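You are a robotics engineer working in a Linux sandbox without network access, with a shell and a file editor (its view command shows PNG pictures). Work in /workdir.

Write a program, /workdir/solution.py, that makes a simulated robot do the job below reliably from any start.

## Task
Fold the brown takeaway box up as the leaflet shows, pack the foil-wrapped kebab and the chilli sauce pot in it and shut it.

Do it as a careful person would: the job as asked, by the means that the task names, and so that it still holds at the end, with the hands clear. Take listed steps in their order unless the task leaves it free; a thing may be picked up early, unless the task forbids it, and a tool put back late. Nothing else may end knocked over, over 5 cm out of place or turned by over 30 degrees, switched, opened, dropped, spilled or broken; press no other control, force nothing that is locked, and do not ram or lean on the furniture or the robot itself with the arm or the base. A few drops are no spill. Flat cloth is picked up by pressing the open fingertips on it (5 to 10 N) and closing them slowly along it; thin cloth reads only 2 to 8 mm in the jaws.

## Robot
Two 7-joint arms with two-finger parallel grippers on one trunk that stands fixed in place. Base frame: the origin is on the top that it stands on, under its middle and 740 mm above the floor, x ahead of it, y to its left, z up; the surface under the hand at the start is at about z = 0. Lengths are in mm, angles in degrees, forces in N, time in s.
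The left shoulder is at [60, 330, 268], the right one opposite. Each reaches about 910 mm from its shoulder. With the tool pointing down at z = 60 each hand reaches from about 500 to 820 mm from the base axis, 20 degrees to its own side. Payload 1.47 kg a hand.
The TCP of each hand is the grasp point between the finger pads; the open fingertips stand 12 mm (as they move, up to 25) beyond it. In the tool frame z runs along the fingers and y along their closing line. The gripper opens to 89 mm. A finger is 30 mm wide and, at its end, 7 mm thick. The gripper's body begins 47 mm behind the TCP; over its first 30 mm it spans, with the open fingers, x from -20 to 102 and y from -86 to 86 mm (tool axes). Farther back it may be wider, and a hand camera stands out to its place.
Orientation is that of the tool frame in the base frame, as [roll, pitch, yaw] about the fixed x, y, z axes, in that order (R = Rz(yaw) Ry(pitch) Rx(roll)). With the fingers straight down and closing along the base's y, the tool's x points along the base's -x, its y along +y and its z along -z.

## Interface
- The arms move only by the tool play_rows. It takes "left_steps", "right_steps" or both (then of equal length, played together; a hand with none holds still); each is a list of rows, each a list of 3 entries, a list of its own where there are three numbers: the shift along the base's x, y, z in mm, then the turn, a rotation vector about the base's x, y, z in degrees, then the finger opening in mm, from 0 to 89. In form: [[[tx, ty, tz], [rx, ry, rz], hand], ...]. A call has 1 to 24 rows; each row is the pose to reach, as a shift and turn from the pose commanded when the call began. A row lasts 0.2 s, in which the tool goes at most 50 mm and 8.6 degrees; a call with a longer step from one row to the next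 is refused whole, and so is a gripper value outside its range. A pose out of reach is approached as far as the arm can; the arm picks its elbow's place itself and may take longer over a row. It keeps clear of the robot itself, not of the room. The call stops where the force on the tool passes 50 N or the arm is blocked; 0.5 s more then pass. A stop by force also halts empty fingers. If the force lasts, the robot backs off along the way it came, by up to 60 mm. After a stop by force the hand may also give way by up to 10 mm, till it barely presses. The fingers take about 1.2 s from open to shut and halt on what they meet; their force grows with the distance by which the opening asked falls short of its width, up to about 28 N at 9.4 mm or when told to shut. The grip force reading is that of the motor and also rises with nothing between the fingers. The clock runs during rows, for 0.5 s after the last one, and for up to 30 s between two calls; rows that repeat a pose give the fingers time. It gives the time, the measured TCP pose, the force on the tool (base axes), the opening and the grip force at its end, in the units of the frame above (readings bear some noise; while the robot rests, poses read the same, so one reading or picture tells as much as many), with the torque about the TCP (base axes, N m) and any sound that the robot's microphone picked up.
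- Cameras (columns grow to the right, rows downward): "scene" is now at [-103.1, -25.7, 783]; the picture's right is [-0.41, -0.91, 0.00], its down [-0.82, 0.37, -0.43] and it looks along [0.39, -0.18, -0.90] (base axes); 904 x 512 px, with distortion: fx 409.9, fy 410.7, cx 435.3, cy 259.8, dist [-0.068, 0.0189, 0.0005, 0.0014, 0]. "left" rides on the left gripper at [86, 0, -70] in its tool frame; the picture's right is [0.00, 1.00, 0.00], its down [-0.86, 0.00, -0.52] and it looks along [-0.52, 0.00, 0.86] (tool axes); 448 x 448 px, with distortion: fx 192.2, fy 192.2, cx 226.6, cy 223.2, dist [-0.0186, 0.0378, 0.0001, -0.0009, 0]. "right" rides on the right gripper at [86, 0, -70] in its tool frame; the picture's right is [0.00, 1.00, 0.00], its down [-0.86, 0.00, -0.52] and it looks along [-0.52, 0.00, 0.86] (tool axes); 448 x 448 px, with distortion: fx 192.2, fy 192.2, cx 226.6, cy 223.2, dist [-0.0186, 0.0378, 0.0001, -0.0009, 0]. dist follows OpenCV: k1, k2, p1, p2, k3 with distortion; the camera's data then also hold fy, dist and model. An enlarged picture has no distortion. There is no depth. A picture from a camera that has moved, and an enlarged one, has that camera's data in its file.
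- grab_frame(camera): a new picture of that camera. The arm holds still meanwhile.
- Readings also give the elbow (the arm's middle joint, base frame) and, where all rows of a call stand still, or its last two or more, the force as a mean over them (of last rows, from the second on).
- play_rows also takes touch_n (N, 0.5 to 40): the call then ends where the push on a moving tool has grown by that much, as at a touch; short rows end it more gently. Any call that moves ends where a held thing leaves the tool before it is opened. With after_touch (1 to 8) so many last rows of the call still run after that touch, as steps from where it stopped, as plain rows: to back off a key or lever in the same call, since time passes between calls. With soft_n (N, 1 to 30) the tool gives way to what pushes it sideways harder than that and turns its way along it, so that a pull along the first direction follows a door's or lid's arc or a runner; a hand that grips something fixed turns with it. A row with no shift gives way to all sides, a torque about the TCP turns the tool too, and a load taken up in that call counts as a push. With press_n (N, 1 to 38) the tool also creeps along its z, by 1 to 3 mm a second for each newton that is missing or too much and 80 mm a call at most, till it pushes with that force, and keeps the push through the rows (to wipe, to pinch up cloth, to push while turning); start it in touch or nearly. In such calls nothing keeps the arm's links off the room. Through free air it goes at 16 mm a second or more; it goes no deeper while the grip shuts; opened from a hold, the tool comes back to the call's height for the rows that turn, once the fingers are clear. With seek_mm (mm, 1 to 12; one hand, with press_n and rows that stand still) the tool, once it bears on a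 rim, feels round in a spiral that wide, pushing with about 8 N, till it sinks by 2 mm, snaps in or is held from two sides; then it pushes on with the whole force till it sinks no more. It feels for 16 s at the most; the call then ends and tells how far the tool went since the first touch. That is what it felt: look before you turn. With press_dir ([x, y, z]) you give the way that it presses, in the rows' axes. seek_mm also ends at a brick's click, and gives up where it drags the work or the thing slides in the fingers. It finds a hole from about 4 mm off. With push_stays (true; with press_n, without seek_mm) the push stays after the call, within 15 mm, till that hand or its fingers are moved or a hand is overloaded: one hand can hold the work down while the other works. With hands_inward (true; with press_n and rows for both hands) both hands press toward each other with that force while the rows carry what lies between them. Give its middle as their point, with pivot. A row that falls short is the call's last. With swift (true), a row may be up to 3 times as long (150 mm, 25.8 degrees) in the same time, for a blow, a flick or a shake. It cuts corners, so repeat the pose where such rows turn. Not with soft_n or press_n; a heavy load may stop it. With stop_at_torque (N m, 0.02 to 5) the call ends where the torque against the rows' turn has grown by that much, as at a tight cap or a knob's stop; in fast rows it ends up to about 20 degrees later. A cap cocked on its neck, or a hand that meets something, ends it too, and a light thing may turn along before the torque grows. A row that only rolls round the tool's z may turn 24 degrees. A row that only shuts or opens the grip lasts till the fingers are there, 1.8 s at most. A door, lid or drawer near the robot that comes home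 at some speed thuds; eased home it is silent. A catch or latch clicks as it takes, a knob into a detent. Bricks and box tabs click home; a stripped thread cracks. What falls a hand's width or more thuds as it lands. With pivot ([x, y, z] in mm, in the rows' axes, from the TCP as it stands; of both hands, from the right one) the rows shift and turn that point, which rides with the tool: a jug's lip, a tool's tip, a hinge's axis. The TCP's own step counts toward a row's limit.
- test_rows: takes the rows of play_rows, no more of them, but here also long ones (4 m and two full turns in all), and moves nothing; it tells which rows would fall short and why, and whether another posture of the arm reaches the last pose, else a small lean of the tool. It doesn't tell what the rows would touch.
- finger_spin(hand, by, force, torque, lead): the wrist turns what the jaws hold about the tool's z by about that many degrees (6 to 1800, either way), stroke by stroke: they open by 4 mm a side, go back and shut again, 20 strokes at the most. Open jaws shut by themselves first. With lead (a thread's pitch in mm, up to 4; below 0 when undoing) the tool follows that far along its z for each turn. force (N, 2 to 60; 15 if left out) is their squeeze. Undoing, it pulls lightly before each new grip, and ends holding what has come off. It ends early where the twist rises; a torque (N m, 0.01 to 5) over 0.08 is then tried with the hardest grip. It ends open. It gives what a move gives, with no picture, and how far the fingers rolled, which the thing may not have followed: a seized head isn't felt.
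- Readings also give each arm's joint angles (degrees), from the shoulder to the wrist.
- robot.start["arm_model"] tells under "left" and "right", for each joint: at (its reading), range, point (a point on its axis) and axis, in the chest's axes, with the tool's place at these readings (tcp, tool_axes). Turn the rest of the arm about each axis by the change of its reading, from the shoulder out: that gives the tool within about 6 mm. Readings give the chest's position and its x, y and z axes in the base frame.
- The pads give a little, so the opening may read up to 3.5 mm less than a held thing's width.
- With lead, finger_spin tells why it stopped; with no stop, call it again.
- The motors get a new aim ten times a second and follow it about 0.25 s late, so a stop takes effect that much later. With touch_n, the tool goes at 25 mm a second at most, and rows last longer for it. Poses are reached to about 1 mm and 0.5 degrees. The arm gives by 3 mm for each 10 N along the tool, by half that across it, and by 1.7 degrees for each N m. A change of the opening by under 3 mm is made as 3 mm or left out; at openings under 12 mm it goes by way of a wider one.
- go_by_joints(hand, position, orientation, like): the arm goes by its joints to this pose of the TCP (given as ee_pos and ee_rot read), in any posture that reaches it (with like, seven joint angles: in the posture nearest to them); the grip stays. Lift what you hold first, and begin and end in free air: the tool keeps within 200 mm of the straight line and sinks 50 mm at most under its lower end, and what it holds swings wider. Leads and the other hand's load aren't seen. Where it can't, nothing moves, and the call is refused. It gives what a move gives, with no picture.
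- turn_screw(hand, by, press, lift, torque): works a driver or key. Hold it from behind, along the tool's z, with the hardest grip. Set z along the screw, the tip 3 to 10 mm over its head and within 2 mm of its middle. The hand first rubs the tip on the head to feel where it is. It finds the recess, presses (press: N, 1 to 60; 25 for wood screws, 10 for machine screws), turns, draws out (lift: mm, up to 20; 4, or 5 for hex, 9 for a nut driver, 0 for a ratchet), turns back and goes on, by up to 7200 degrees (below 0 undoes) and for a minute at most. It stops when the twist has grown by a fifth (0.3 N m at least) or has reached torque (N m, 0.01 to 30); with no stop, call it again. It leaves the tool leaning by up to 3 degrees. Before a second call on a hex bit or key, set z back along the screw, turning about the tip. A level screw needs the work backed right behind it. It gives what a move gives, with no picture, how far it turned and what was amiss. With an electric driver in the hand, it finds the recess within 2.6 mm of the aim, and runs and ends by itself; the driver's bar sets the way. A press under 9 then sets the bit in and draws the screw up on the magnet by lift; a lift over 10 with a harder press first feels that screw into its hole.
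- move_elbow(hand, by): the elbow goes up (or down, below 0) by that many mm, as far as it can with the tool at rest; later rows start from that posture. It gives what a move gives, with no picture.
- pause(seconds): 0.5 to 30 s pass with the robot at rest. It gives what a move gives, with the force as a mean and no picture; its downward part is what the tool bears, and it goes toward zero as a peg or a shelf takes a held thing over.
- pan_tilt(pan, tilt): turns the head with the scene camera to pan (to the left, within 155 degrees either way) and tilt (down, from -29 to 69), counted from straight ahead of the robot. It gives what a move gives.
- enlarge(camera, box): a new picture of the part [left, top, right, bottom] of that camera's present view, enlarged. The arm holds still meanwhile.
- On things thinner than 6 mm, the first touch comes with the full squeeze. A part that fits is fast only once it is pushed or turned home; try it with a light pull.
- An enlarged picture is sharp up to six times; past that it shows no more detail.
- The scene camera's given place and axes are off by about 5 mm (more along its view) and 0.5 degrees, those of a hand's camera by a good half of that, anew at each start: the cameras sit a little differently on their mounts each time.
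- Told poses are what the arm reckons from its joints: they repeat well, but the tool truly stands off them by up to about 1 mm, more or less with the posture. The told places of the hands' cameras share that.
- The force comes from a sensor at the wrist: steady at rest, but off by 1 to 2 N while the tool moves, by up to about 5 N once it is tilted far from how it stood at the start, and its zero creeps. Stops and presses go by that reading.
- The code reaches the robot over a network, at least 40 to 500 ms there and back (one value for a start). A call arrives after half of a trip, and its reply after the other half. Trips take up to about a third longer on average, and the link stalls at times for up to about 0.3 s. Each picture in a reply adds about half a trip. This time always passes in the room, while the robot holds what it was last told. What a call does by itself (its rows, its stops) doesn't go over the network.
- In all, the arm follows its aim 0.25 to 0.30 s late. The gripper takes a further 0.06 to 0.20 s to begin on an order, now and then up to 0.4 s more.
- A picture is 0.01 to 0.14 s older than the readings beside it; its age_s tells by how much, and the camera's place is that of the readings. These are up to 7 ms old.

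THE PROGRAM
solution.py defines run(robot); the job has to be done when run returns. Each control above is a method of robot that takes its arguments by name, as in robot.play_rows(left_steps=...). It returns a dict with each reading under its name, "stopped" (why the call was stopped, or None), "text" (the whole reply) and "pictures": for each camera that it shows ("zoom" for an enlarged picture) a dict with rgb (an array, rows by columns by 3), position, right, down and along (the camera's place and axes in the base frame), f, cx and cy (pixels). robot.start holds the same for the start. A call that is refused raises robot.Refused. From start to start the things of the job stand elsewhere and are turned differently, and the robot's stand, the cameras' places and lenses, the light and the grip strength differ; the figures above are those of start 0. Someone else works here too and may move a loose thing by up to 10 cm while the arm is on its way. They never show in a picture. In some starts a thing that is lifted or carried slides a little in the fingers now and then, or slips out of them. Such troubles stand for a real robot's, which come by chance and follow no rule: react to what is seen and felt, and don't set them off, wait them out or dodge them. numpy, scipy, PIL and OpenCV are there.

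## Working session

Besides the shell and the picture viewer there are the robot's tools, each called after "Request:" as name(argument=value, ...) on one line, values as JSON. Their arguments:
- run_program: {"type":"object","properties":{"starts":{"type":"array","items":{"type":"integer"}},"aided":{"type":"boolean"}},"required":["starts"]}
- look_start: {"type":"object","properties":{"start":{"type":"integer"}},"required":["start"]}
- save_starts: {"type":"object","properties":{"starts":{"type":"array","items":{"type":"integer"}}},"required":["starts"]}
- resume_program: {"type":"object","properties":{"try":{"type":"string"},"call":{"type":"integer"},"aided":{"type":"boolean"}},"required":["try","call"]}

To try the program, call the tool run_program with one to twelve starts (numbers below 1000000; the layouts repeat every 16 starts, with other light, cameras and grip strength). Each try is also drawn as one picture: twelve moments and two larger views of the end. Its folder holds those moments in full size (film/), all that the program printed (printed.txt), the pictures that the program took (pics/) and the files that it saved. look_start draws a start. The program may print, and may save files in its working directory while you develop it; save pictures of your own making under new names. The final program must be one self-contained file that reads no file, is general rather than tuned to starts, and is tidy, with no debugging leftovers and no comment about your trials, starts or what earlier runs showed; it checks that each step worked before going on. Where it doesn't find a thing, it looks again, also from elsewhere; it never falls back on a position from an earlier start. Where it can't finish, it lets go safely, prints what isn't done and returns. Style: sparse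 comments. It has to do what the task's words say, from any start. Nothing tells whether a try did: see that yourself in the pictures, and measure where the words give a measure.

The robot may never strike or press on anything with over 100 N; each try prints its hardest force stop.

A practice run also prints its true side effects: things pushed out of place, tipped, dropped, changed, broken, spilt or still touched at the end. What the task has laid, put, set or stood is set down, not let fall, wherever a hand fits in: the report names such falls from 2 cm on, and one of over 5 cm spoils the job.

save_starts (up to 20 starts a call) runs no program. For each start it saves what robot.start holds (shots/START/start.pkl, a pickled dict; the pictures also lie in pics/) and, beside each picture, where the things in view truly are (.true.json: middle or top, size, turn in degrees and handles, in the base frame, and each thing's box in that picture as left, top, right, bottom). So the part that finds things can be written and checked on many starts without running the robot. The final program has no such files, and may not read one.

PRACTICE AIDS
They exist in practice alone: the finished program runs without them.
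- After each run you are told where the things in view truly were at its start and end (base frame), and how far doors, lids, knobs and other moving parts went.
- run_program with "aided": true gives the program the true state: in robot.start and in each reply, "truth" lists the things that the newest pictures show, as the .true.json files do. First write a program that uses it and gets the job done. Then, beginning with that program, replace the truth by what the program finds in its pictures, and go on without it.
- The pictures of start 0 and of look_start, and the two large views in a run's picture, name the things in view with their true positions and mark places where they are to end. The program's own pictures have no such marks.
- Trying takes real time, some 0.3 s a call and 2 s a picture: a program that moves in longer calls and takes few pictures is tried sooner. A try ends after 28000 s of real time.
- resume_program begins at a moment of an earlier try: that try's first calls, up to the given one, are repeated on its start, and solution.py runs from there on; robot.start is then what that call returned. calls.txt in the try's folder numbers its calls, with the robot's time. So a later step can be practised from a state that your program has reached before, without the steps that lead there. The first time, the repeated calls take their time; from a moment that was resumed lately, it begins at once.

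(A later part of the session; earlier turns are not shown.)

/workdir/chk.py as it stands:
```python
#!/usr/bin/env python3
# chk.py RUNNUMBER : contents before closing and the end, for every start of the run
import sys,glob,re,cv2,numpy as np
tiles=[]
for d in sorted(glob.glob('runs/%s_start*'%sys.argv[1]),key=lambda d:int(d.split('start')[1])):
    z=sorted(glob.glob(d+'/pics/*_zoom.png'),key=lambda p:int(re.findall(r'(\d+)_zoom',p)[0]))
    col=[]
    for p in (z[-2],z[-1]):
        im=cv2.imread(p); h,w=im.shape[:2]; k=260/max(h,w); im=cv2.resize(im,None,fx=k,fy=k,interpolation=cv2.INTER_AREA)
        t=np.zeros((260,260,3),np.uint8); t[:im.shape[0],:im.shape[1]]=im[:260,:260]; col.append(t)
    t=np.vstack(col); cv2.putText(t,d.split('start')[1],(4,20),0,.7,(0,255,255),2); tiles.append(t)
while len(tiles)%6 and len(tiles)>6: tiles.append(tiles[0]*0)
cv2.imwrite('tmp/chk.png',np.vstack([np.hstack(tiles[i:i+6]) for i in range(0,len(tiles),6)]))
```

Request:
run_program(starts=[96,73,79,66,76,69])

```text
start 96: the program ran to its end; ended at 749 s after 316 calls; force stops 0; side effects: none; picture: runs/090_start96/film.png
truly, at the start (base frame, mm): brown takeaway box middle [226.0, -112.0, 1.0], turned 112.0 degrees; foil-wrapped kebab middle [216.0, -458.0, 15.0], turned -158.0 degrees; brown takeaway box inside top [222.0, -114.0, 2.0], turned 112.0 degrees; chilli sauce pot middle [33.0, 112.0, 14.0], turned 53.0 degrees; brown takeaway box front wall middle [313.0, -78.0, 1.0], turned to 0.0 degrees (shut 90.0, open 0.0); tea strainer middle [15.0, -965.0, 22.0], turned 90.0 degrees; brown takeaway box right front ear middle [265.0, 39.0, 1.0], turned to -0.0 degrees (shut 90.0, open 0.0); brown takeaway box left front ear middle [358.0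, -196.0, 1.0], turned to -0.0 degrees (shut 90.0, open 0.0); brown takeaway box right outer wall middle [178.0, 10.0, 1.0], turned to 0.0 degrees (shut 90.0, open 0.0); brown takeaway box left outer wall middle [274.0, -234.0, 1.0], turned to 0.0 degrees (shut 90.0, open 0.0); brown takeaway box right wall top middle [166.0, 40.0, 1.0], turned to 0.0 degrees (shut 90.0, open 0.0); brown takeaway box left wall top middle [286.0, -264.0, 1.0], turned to 0.0 degrees (shut 90.0, open 0.0); garlic sauce pot middle [285.0, 190.0, 14.0], turned 90.0 degrees; green teapot middle [125.0, -1040.0, 32.0], turned 100.0 degrees; brown takeaway box right inner wall middle [155.0, 69.0, 1.0], turned to 0.0 degrees (shut 90.0, open 0.0); brown takeaway box left inner wall middle [298.0, -294.0, 1.0], turned to 0.0 degrees (shut 90.0, open 0.0)
truly, at the end (base frame, mm): garlic sauce pot middle [285.0, 190.0, 14.0], turned 90.0 degrees; brown takeaway box right wall top middle [298.0, -124.0, 61.0], turned to 88.5 degrees (shut 90.0, open 0.0); brown takeaway box right outer wall middle [298.0, -126.0, 31.0], turned to 89.6 degrees (shut 90.0, open 0.0); brown takeaway box right lid wing middle [297.0, -117.0, 36.0], turned to 92.9 degrees (shut 90.0, open 0.0); brown takeaway box right inner wall middle [298.0, -121.0, 32.0], turned to 90.8 degrees (shut 90.0, open 0.0); brown takeaway box left wall top middle [291.0, 73.0, 61.0], turned to 87.6 degrees (shut 90.0, open 0.0); brown takeaway box right front ear middle [263.0, -125.0, 30.0], turned to 89.6 degrees (shut 90.0, open 0.0); brown takeaway box left outer wall middle [291.0, 75.0, 31.0], turned to 89.6 degrees (shut 90.0, open 0.0); brown takeaway box left lid wing middle [290.0, 66.0, 36.0], turned to 92.2 degrees (shut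 90.0, open 0.0); brown takeaway box left inner wall middle [291.0, 70.0, 32.0], turned to 91.7 degrees (shut 90.0, open 0.0); brown takeaway box left front ear middle [255.0, 72.0, 30.0], turned to 89.6 degrees (shut 90.0, open 0.0); brown takeaway box lid middle [295.0, -25.0, 59.0], turned to 91.2 degrees (shut 90.0, open 0.0); brown takeaway box back wall middle [357.0, -23.0, 31.0], turned to 90.7 degrees (shut 90.0, open 0.0); pickle pot middle [85.0, 190.0, 14.0], turned 90.0 degrees
truly, parts that move: brown takeaway box front wall turns from 90 (shut) to 0 (open) degrees: 0 at the start, 0 to 150 on the way, 89.4 at the end; brown takeaway box right front ear turns from 90 (shut) to 0 (open) degrees: -0 at the start, -22.2 to 152.1 on the way, 89.6 at the end; brown takeaway box left front ear turns from 90 (shut) to 0 (open) degrees: -0 at the start, -22.2 to 150.3 on the way, 89.6 at the end; brown takeaway box right outer wall turns from 90 (shut) to 0 (open) degrees: 0 at the start, 0 to 90.4 on the way, 89.6 at the end; brown takeaway box left outer wall turns from 90 (shut) to 0 (open) degrees: 0 at the start, -0.8 to 90.4 on the way, 89.6 at the end; brown takeaway box right wall top turns from 90 (shut) to 0 (open) degrees: 0 at the start, 0 to 103.3 on the way, 88.5 at the end; brown takeaway box left wall top turns from 90 (shut) to 0 (open) degrees: 0 at the start, -0.2 to 103.2 on the way, 87.6 at the end; brown takeaway box right inner wall turns from 90 (shut) to 0 (open) degrees: 0 at the start, 0 to 103.4 on the way, 90.8 at the end

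start 73: the program ran to its end; ended at 785 s after 337 calls; force stops 0; side effects: none; picture: runs/090_start73/film.png
truly, at the start (base frame, mm): brown takeaway box middle [265.0, -114.0, 1.0], turned 70.0 degrees; foil-wrapped kebab middle [183.0, -478.0, 15.0], turned 14.0 degrees; brown takeaway box inside top [261.0, -112.0, 2.0], turned 70.0 degrees; chilli sauce pot middle [158.0, 138.0, 14.0], turned 15.0 degrees; brown takeaway box right front ear middle [396.0, -27.0, 1.0], turned to -0.0 degrees (shut 90.0, open 0.0); brown takeaway box right outer wall middle [311.0, 9.0, 1.0], turned to 0.0 degrees (shut 90.0, open 0.0); brown takeaway box right wall top middle [322.0, 39.0, 1.0], turned to 0.0 degrees (shut 90.0, open 0.0); brown takeaway box front wall middle [352.0, -146.0, 1.0], turned to 0.0 degrees (shut 90.0, open 0.0); brown takeaway box right inner wall middle [333.0, 69.0, 1.0], turned to 0.0 degrees (shut 90.0, open 0.0); tea strainer middle [15.0, -965.0, 22.0], turned 90.0 degrees; brown takeaway box right back ear middle [223.0, 37.0, 1.0], turned to 0.0 degrees (shut 90.0, open 0.0); garlic sauce pot middle [285.0, 190.0, 14.0], turned 90.0 degrees; brown takeaway box left front ear middle [307.0, -265.0, 1.0], turned to -0.0 degrees (shut 90.0, open 0.0); green teapot middle [125.0, -1040.0, 32.0], turned 100.0 degrees; brown takeaway box back wall middle [177.0, -81.0, 1.0], turned to -0.0 degrees (shut 90.0, open 0.0); samovar leaflet middle [-194.0, -1010.0, 133.0], turned 90.0 degrees
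truly, at the end (base frame, mm): brown takeaway box middle [296.0, -26.0, 1.0], turned -89.0 degrees; garlic sauce pot middle [285.0, 190.0, 14.0], turned 90.0 degrees; brown takeaway box right wall top middle [297.0, -125.0, 61.0], turned to 88.1 degrees (shut 90.0, open 0.0); brown takeaway box right outer wall middle [297.0, -127.0, 31.0], turned to 89.6 degrees (shut 90.0, open 0.0); brown takeaway box right lid wing middle [296.0, -118.0, 36.0], turned to 93.3 degrees (shut 90.0, open 0.0); brown takeaway box right inner wall middle [297.0, -122.0, 32.0], turned to 91.2 degrees (shut 90.0, open 0.0); brown takeaway box left wall top middle [295.0, 72.0, 61.0], turned to 88.7 degrees (shut 90.0, open 0.0); brown takeaway box right front ear middle [262.0, -126.0, 30.0], turned to 89.6 degrees (shut 90.0, open 0.0); brown takeaway box left outer wall middle [295.0, 75.0, 31.0], turned to 89.6 degrees (shut 90.0, open 0.0); brown takeaway box left inner wall middle [295.0, 69.0, 32.0], turned to 90.6 degrees (shut 90.0, open 0.0); brown takeaway box left lid wing middle [294.0, 64.0, 36.0], turned to 93.9 degrees (shut 90.0, open 0.0); brown takeaway box left front ear middle [259.0, 72.0, 30.0], turned to 89.6 degrees (shut 90.0, open 0.0); brown takeaway box lid middle [296.0, -26.0, 59.0], turned to 91.2 degrees (shut 90.0, open 0.0); brown takeaway box back wall middle [359.0, -26.0, 31.0], turned to 90.7 degrees (shut 90.0, open 0.0); pickle pot middle [85.0, 190.0, 14.0], turned 90.0 degrees
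truly, parts that move: brown takeaway box right front ear turns from 90 (shut) to 0 (open) degrees: -0 at the start, -20.5 to 150.6 on the way, 89.6 at the end; brown takeaway box right outer wall turns from 90 (shut) to 0 (open) degrees: 0 at the start, 0 to 90.4 on the way, 89.6 at the end; brown takeaway box right wall top turns from 90 (shut) to 0 (open) degrees: 0 at the start, 0 to 103.2 on the way, 88.1 at the end; brown takeaway box front wall turns from 90 (shut) to 0 (open) degrees: 0 at the start, 0 to 149.4 on the way, 89.4 at the end; brown takeaway box right inner wall turns from 90 (shut) to 0 (open) degrees: 0 at the start, 0 to 102.3 on the way, 91.2 at the end; brown takeaway box right back ear turns from 90 (shut) to 0 (open) degrees: 0 at the start, -27.6 to 152.3 on the way, 89.6 at the end; brown takeaway box left front ear turns from 90 (shut) to 0 (open) degrees: -0 at the start, -20.5 to 152.6 on the way, 89.6 at the end; brown takeaway box back wall turns from 90 (shut) to 0 (open) degrees: -0 at the start, -1.2 to 152.2 on the way, 90.7 at the end

start 79: the program ran to its end; ended at 788 s after 336 calls; force stops 0; side effects: none; picture: runs/090_start79/film.png
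truly, at the start (base frame, mm): brown takeaway box middle [184.0, 177.0, 1.0], turned 98.0 degrees; foil-wrapped kebab middle [247.0, -222.0, 15.0], turned 56.0 degrees; brown takeaway box inside top [180.0, 176.0, 2.0], turned 98.0 degrees; chilli sauce pot middle [235.0, 566.0, 14.0], turned -114.0 degrees; garlic sauce pot middle [235.0, 440.0, 14.0], turned 90.0 degrees; brown takeaway box left front ear middle [292.0, 63.0, 1.0], turned to -0.0 degrees (shut 90.0, open 0.0); brown takeaway box right front ear middle [258.0, 315.0, 1.0], turned to -0.0 degrees (shut 90.0, open 0.0); brown takeaway box right inner wall middle [158.0, 370.0, 1.0], turned to 0.0 degrees (shut 90.0, open 0.0); brown takeaway box right wall top middle [162.0, 339.0, 1.0], turned to 0.0 degrees (shut 90.0, open 0.0); brown takeaway box front wall middle [276.0, 189.0, 1.0], turned to 0.0 degrees (shut 90.0, open 0.0); brown takeaway box right outer wall middle [167.0, 307.0, 1.0], turned to 0.0 degrees (shut 90.0, open 0.0); brown takeaway box left inner wall middle [210.0, -17.0, 1.0], turned to 0.0 degrees (shut 90.0, open 0.0); brown takeaway box left wall top middle [206.0, 15.0, 1.0], turned to 0.0 degrees (shut 90.0, open 0.0); brown takeaway box left outer wall middle [201.0, 47.0, 1.0], turned to 0.0 degrees (shut 90.0, open 0.0)
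truly, at the end (base frame, mm): brown takeaway box middle [279.0, 1.0, 1.0], turned -91.0 degrees; garlic sauce pot middle [235.0, 440.0, 14.0], turned 90.0 degrees; brown takeaway box right wall top middle [277.0, -97.0, 61.0], turned to 87.7 degrees (shut 90.0, open 0.0); brown takeaway box left wall top middle [281.0, 100.0, 61.0], turned to 87.6 degrees (shut 90.0, open 0.0); brown takeaway box right outer wall middle [277.0, -100.0, 31.0], turned to 89.6 degrees (shut 90.0, open 0.0); brown takeaway box right lid wing middle [276.0, -90.0, 36.0], turned to 92.4 degrees (shut 90.0, open 0.0); brown takeaway box right inner wall middle [278.0, -95.0, 32.0], turned to 91.6 degrees (shut 90.0, open 0.0); brown takeaway box left outer wall middle [281.0, 102.0, 31.0], turned to 89.6 degrees (shut 90.0, open 0.0); brown takeaway box left lid wing middle [279.0, 92.0, 36.0], turned to 93.5 degrees (shut 90.0, open 0.0); brown takeaway box left inner wall middle [281.0, 97.0, 32.0], turned to 91.7 degrees (shut 90.0, open 0.0); brown takeaway box right front ear middle [242.0, -97.0, 30.0], turned to 89.6 degrees (shut 90.0, open 0.0); brown takeaway box left front ear middle [246.0, 101.0, 30.0], turned to 89.6 degrees (shut 90.0, open 0.0); brown takeaway box lid middle [279.0, 1.0, 59.0], turned to 90.9 degrees (shut 90.0, open 0.0); brown takeaway box back wall middle [342.0, 0.0, 31.0], turned to 91.0 degrees (shut 90.0, open 0.0)
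truly, parts that move: brown takeaway box left front ear turns from 90 (shut) to 0 (open) degrees: -0 at the start, -22.3 to 150.7 on the way, 89.6 at the end; brown takeaway box right front ear turns from 90 (shut) to 0 (open) degrees: -0 at the start, -22.3 to 154 on the way, 89.6 at the end; brown takeaway box right inner wall turns from 90 (shut) to 0 (open) degrees: 0 at the start, 0 to 105 on the way, 91.6 at the end; brown takeaway box right wall top turns from 90 (shut) to 0 (open) degrees: 0 at the start, -0.2 to 103.3 on the way, 87.7 at the end; brown takeaway box front wall turns from 90 (shut) to 0 (open) degrees: 0 at the start, -0.1 to 150 on the way, 89.4 at the end; brown takeaway box right outer wall turns from 90 (shut) to 0 (open) degrees: 0 at the start, -1.9 to 90.4 on the way, 89.6 at the end; brown takeaway box left inner wall turns from 90 (shut) to 0 (open) degrees: 0 at the start, 0 to 106.1 on the way, 91.7 at the end; brown takeaway box left wall top turns from 90 (shut) to 0 (open) degrees: 0 at the start, 0 to 103.3 on the way, 87.6 at the end

start 66: the program ran to its end; ended at 791 s after 343 calls; force stops 0; side effects: none; picture: runs/090_start66/film.png
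truly, at the start (base frame, mm): brown takeaway box middle [210.0, 133.0, 1.0], turned 110.0 degrees; foil-wrapped kebab middle [185.0, -164.0, 15.0], turned 165.0 degrees; brown takeaway box inside top [207.0, 132.0, 2.0], turned 110.0 degrees; chilli sauce pot middle [166.0, 462.0, 14.0], turned 50.0 degrees; brown takeaway box left front ear middle [340.0, 45.0, 1.0], turned to -0.0 degrees (shut 90.0, open 0.0); pickle pot middle [85.0, 490.0, 14.0], turned 90.0 degrees; brown takeaway box left outer wall middle [254.0, 10.0, 1.0], turned to 0.0 degrees (shut 90.0, open 0.0); brown takeaway box left wall top middle [265.0, -21.0, 1.0], turned to 0.0 degrees (shut 90.0, open 0.0); brown takeaway box front wall middle [298.0, 164.0, 1.0], turned to 0.0 degrees (shut 90.0, open 0.0); brown takeaway box left inner wall middle [276.0, -51.0, 1.0], turned to 0.0 degrees (shut 90.0, open 0.0); brown takeaway box left back ear middle [166.0, -17.0, 1.0], turned to 0.0 degrees (shut 90.0, open 0.0); garlic sauce pot middle [285.0, 490.0, 14.0], turned 90.0 degrees; brown takeaway box right front ear middle [254.0, 283.0, 1.0], turned to -0.0 degrees (shut 90.0, open 0.0); brown takeaway box back wall middle [122.0, 102.0, 1.0], turned to -0.0 degrees (shut 90.0, open 0.0); brown takeaway box right outer wall middle [166.0, 256.0, 1.0], turned to 0.0 degrees (shut 90.0, open 0.0); brown takeaway box right inner wall middle [145.0, 317.0, 1.0], turned to 0.0 degrees (shut 90.0, open 0.0)
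truly, at the end (base frame, mm): brown takeaway box middle [296.0, 2.0, 1.0], turned -91.0 degrees; garlic sauce pot middle [285.0, 490.0, 14.0], turned 90.0 degrees; brown takeaway box right wall top middle [295.0, -97.0, 61.0], turned to 87.9 degrees (shut 90.0, open 0.0); brown takeaway box left wall top middle [297.0, 101.0, 61.0], turned to 87.7 degrees (shut 90.0, open 0.0); brown takeaway box right outer wall middle [295.0, -99.0, 31.0], turned to 89.6 degrees (shut 90.0, open 0.0); brown takeaway box left outer wall middle [297.0, 103.0, 31.0], turned to 89.6 degrees (shut 90.0, open 0.0); brown takeaway box right inner wall middle [295.0, -94.0, 32.0], turned to 91.4 degrees (shut 90.0, open 0.0); brown takeaway box right lid wing middle [294.0, -89.0, 36.0], turned to 93.4 degrees (shut 90.0, open 0.0); brown takeaway box left lid wing middle [296.0, 94.0, 36.0], turned to 92.9 degrees (shut 90.0, open 0.0); brown takeaway box left inner wall middle [297.0, 98.0, 32.0], turned to 91.6 degrees (shut 90.0, open 0.0); brown takeaway box right front ear middle [260.0, -96.0, 30.0], turned to 89.6 degrees (shut 90.0, open 0.0); brown takeaway box left front ear middle [262.0, 101.0, 30.0], turned to 89.6 degrees (shut 90.0, open 0.0); brown takeaway box lid middle [296.0, 2.0, 59.0], turned to 90.8 degrees (shut 90.0, open 0.0); pickle pot middle [85.0, 490.0, 14.0], turned 90.0 degrees; brown takeaway box back wall middle [359.0, 1.0, 31.0], turned to 91.1 degrees (shut 90.0, open 0.0)
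truly, parts that move: brown takeaway box left front ear turns from 90 (shut) to 0 (open) degrees: -0 at the start, -20.2 to 152.6 on the way, 89.6 at the end; brown takeaway box left outer wall turns from 90 (shut) to 0 (open) degrees: 0 at the start, 0 to 90.4 on the way, 89.6 at the end; brown takeaway box left wall top turns from 90 (shut) to 0 (open) degrees: 0 at the start, 0 to 103.6 on the way, 87.7 at the end; brown takeaway box front wall turns from 90 (shut) to 0 (open) degrees: 0 at the start, 0 to 149.3 on the way, 89.3 at the end; brown takeaway box left inner wall turns from 90 (shut) to 0 (open) degrees: 0 at the start, 0 to 105.2 on the way, 91.6 at the end; brown takeaway box left back ear turns from 90 (shut) to 0 (open) degrees: 0 at the start, -27.7 to 152.9 on the way, 89.6 at the end; brown takeaway box right front ear turns from 90 (shut) to 0 (open) degrees: -0 at the start, -20.2 to 148.9 on the way, 89.6 at the end; brown takeaway box back wall turns from 90 (shut) to 0 (open) degrees: -0 at the start, -1.3 to 152.5 on the way, 91.1 at the end

start 76: the program ran to its end; ended at 756 s after 319 calls; force stops 0; side effects: none; picture: runs/090_start76/film.png
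truly, at the start (base frame, mm): brown takeaway box middle [203.0, -92.0, 1.0], turned 62.0 degrees; foil-wrapped kebab middle [189.0, -533.0, 15.0], turned 73.0 degrees; brown takeaway box inside top [200.0, -90.0, 2.0], turned 62.0 degrees; chilli sauce pot middle [164.0, 214.0, 14.0], turned -69.0 degrees; brown takeaway box right front ear middle [345.0, -24.0, 1.0], turned to -0.0 degrees (shut 90.0, open 0.0); brown takeaway box right outer wall middle [266.0, 23.0, 1.0], turned to 0.0 degrees (shut 90.0, open 0.0); brown takeaway box right wall top middle [281.0, 52.0, 1.0], turned to 0.0 degrees (shut 90.0, open 0.0); brown takeaway box right inner wall middle [296.0, 80.0, 1.0], turned to 0.0 degrees (shut 90.0, open 0.0); brown takeaway box front wall middle [285.0, -136.0, 1.0], turned to 0.0 degrees (shut 90.0, open 0.0); tea strainer middle [15.0, -965.0, 22.0], turned 90.0 degrees; garlic sauce pot middle [285.0, 190.0, 14.0], turned 90.0 degrees; brown takeaway box right back ear middle [183.0, 63.0, 1.0], turned to 0.0 degrees (shut 90.0, open 0.0); brown takeaway box back wall middle [121.0, -48.0, 1.0], turned to -0.0 degrees (shut 90.0, open 0.0); brown takeaway box left front ear middle [224.0, -247.0, 1.0], turned to -0.0 degrees (shut 90.0, open 0.0); green teapot middle [125.0, -1040.0, 32.0], turned 100.0 degrees
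truly, at the end (base frame, mm): brown takeaway box middle [297.0, -26.0, 1.0], turned -90.0 degrees; garlic sauce pot middle [285.0, 190.0, 14.0], turned 90.0 degrees; brown takeaway box right wall top middle [297.0, -125.0, 61.0], turned to 89.1 degrees (shut 90.0, open 0.0); brown takeaway box right outer wall middle [297.0, -127.0, 31.0], turned to 89.6 degrees (shut 90.0, open 0.0); brown takeaway box right lid wing middle [296.0, -118.0, 36.0], turned to 93.3 degrees (shut 90.0, open 0.0); brown takeaway box right inner wall middle [297.0, -122.0, 32.0], turned to 90.3 degrees (shut 90.0, open 0.0); brown takeaway box left wall top middle [296.0, 72.0, 61.0], turned to 89.1 degrees (shut 90.0, open 0.0); brown takeaway box right front ear middle [262.0, -125.0, 30.0], turned to 89.6 degrees (shut 90.0, open 0.0); brown takeaway box left outer wall middle [296.0, 75.0, 31.0], turned to 89.6 degrees (shut 90.0, open 0.0); brown takeaway box left inner wall middle [296.0, 69.0, 32.0], turned to 90.2 degrees (shut 90.0, open 0.0); brown takeaway box left lid wing middle [295.0, 65.0, 36.0], turned to 93.1 degrees (shut 90.0, open 0.0); brown takeaway box left front ear middle [260.0, 72.0, 30.0], turned to 89.6 degrees (shut 90.0, open 0.0); brown takeaway box lid middle [297.0, -26.0, 59.0], turned to 91.0 degrees (shut 90.0, open 0.0); brown takeaway box back wall middle [360.0, -26.0, 31.0], turned to 90.9 degrees (shut 90.0, open 0.0); pickle pot middle [85.0, 190.0, 14.0], turned 90.0 degrees
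truly, parts that move: brown takeaway box right front ear turns from 90 (shut) to 0 (open) degrees: -0 at the start, -22.8 to 151.3 on the way, 89.6 at the end; brown takeaway box right outer wall turns from 90 (shut) to 0 (open) degrees: 0 at the start, 0 to 90.4 on the way, 89.6 at the end; brown takeaway box right wall top turns from 90 (shut) to 0 (open) degrees: 0 at the start, 0 to 103.3 on the way, 89.1 at the end; brown takeaway box right inner wall turns from 90 (shut) to 0 (open) degrees: 0 at the start, 0 to 102.8 on the way, 90.3 at the end; brown takeaway box front wall turns from 90 (shut) to 0 (open) degrees: 0 at the start, 0 to 150.2 on the way, 89.4 at the end; brown takeaway box right back ear turns from 90 (shut) to 0 (open) degrees: 0 at the start, -27.6 to 152.9 on the way, 89.6 at the end; brown takeaway box back wall turns from 90 (shut) to 0 (open) degrees: -0 at the start, -1.4 to 152.1 on the way, 90.9 at the end; brown takeaway box left front ear turns from 90 (shut) to 0 (open) degrees: -0 at the start, -22.8 to 152.4 on the way, 89.6 at the end

start 69: the program ran to its end; ended at 864 s after 414 calls; force stops 0; side effects: none; picture: runs/090_start69/film.png
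truly, at the start (base frame, mm): brown takeaway box middle [240.0, 123.0, 1.0], turned 81.0 degrees; foil-wrapped kebab middle [324.0, -135.0, 15.0], turned -71.0 degrees; brown takeaway box inside top [236.0, 124.0, 2.0], turned 81.0 degrees; chilli sauce pot middle [198.0, 460.0, 14.0], turned -21.0 degrees; pickle pot middle [85.0, 490.0, 14.0], turned 90.0 degrees; brown takeaway box left front ear middle [311.0, -16.0, 1.0], turned to -0.0 degrees (shut 90.0, open 0.0); garlic sauce pot middle [285.0, 490.0, 14.0], turned 90.0 degrees; brown takeaway box front wall middle [332.0, 109.0, 1.0], turned to 0.0 degrees (shut 90.0, open 0.0); brown takeaway box left outer wall middle [219.0, -6.0, 1.0], turned to 0.0 degrees (shut 90.0, open 0.0); brown takeaway box left wall top middle [214.0, -38.0, 1.0], turned to 0.0 degrees (shut 90.0, open 0.0); brown takeaway box right front ear middle [351.0, 234.0, 1.0], turned to -0.0 degrees (shut 90.0, open 0.0); brown takeaway box left inner wall middle [209.0, -69.0, 1.0], turned to 0.0 degrees (shut 90.0, open 0.0)
truly, at the end (base frame, mm): brown takeaway box middle [297.0, 1.0, 1.0], turned -92.0 degrees; garlic sauce pot middle [285.0, 490.0, 14.0], turned 90.0 degrees; brown takeaway box right wall top middle [294.0, -98.0, 61.0], turned to 87.9 degrees (shut 90.0, open 0.0); brown takeaway box left wall top middle [300.0, 99.0, 61.0], turned to 87.8 degrees (shut 90.0, open 0.0); brown takeaway box right outer wall middle [294.0, -100.0, 31.0], turned to 89.6 degrees (shut 90.0, open 0.0); brown takeaway box right inner wall middle [294.0, -95.0, 32.0], turned to 91.4 degrees (shut 90.0, open 0.0); brown takeaway box right lid wing middle [293.0, -90.0, 36.0], turned to 93.6 degrees (shut 90.0, open 0.0);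 brown takeaway box left outer wall middle [300.0, 102.0, 31.0], turned to 89.6 degrees (shut 90.0, open 0.0); brown takeaway box left lid wing middle [298.0, 92.0, 36.0], turned to 93.9 degrees (shut 90.0, open 0.0); brown takeaway box left inner wall middle [299.0, 96.0, 32.0], turned to 91.5 degrees (shut 90.0, open 0.0); brown takeaway box right front ear middle [259.0, -97.0, 30.0], turned to 89.6 degrees (shut 90.0, open 0.0); brown takeaway box left front ear middle [264.0, 100.0, 30.0], turned to 89.6 degrees (shut 90.0, open 0.0); brown takeaway box lid middle [297.0, 1.0, 59.0], turned to 90.9 degrees (shut 90.0, open 0.0); pickle pot middle [85.0, 490.0, 14.0], turned 90.0 degrees; brown takeaway box back wall middle [360.0, -1.0, 31.0], turned to 91.0 degrees (shut 90.0, open 0.0)
truly, parts that move: brown takeaway box left front ear turns from 90 (shut) to 0 (open) degrees: -0 at the start, -19.5 to 148.6 on the way, 89.6 at the end; brown takeaway box front wall turns from 90 (shut) to 0 (open) degrees: 0 at the start, -0.1 to 149 on the way, 89.4 at the end; brown takeaway box left outer wall turns from 90 (shut) to 0 (open) degrees: 0 at the start, 0 to 90.4 on the way, 89.6 at the end; brown takeaway box left wall top turns from 90 (shut) to 0 (open) degrees: 0 at the start, 0 to 103.4 on the way, 87.8 at the end; brown takeaway box right front ear turns from 90 (shut) to 0 (open) degrees: -0 at the start, -19.5 to 149.1 on the way, 89.6 at the end; brown takeaway box left inner wall turns from 90 (shut) to 0 (open) degrees: 0 at the start, 0 to 105.6 on the way, 91.5 at the end; brown takeaway box right inner wall turns from 90 (shut) to 0 (open) degrees: 0 at the start, 0 to 105.7 on the way, 91.4 at the end; brown takeaway box right wall top turns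 from 90 (shut) to 0 (open) degrees: 0 at the start, -0.2 to 103 on the way, 87.9 at the end
The kebab slipped from the fingers.
The kebab slipped from the fingers.
```

```bash
cd /workdir && for d in runs/090_*; do echo "== $d"; cat $d/printed.txt | tail -15; done; ./chk.py 090
```

```text
== runs/090_start66
== runs/090_start69
The kebab slipped from the fingers.
The kebab slipped from the fingers.
== runs/090_start73
== runs/090_start76
== runs/090_start79
== runs/090_start96
```

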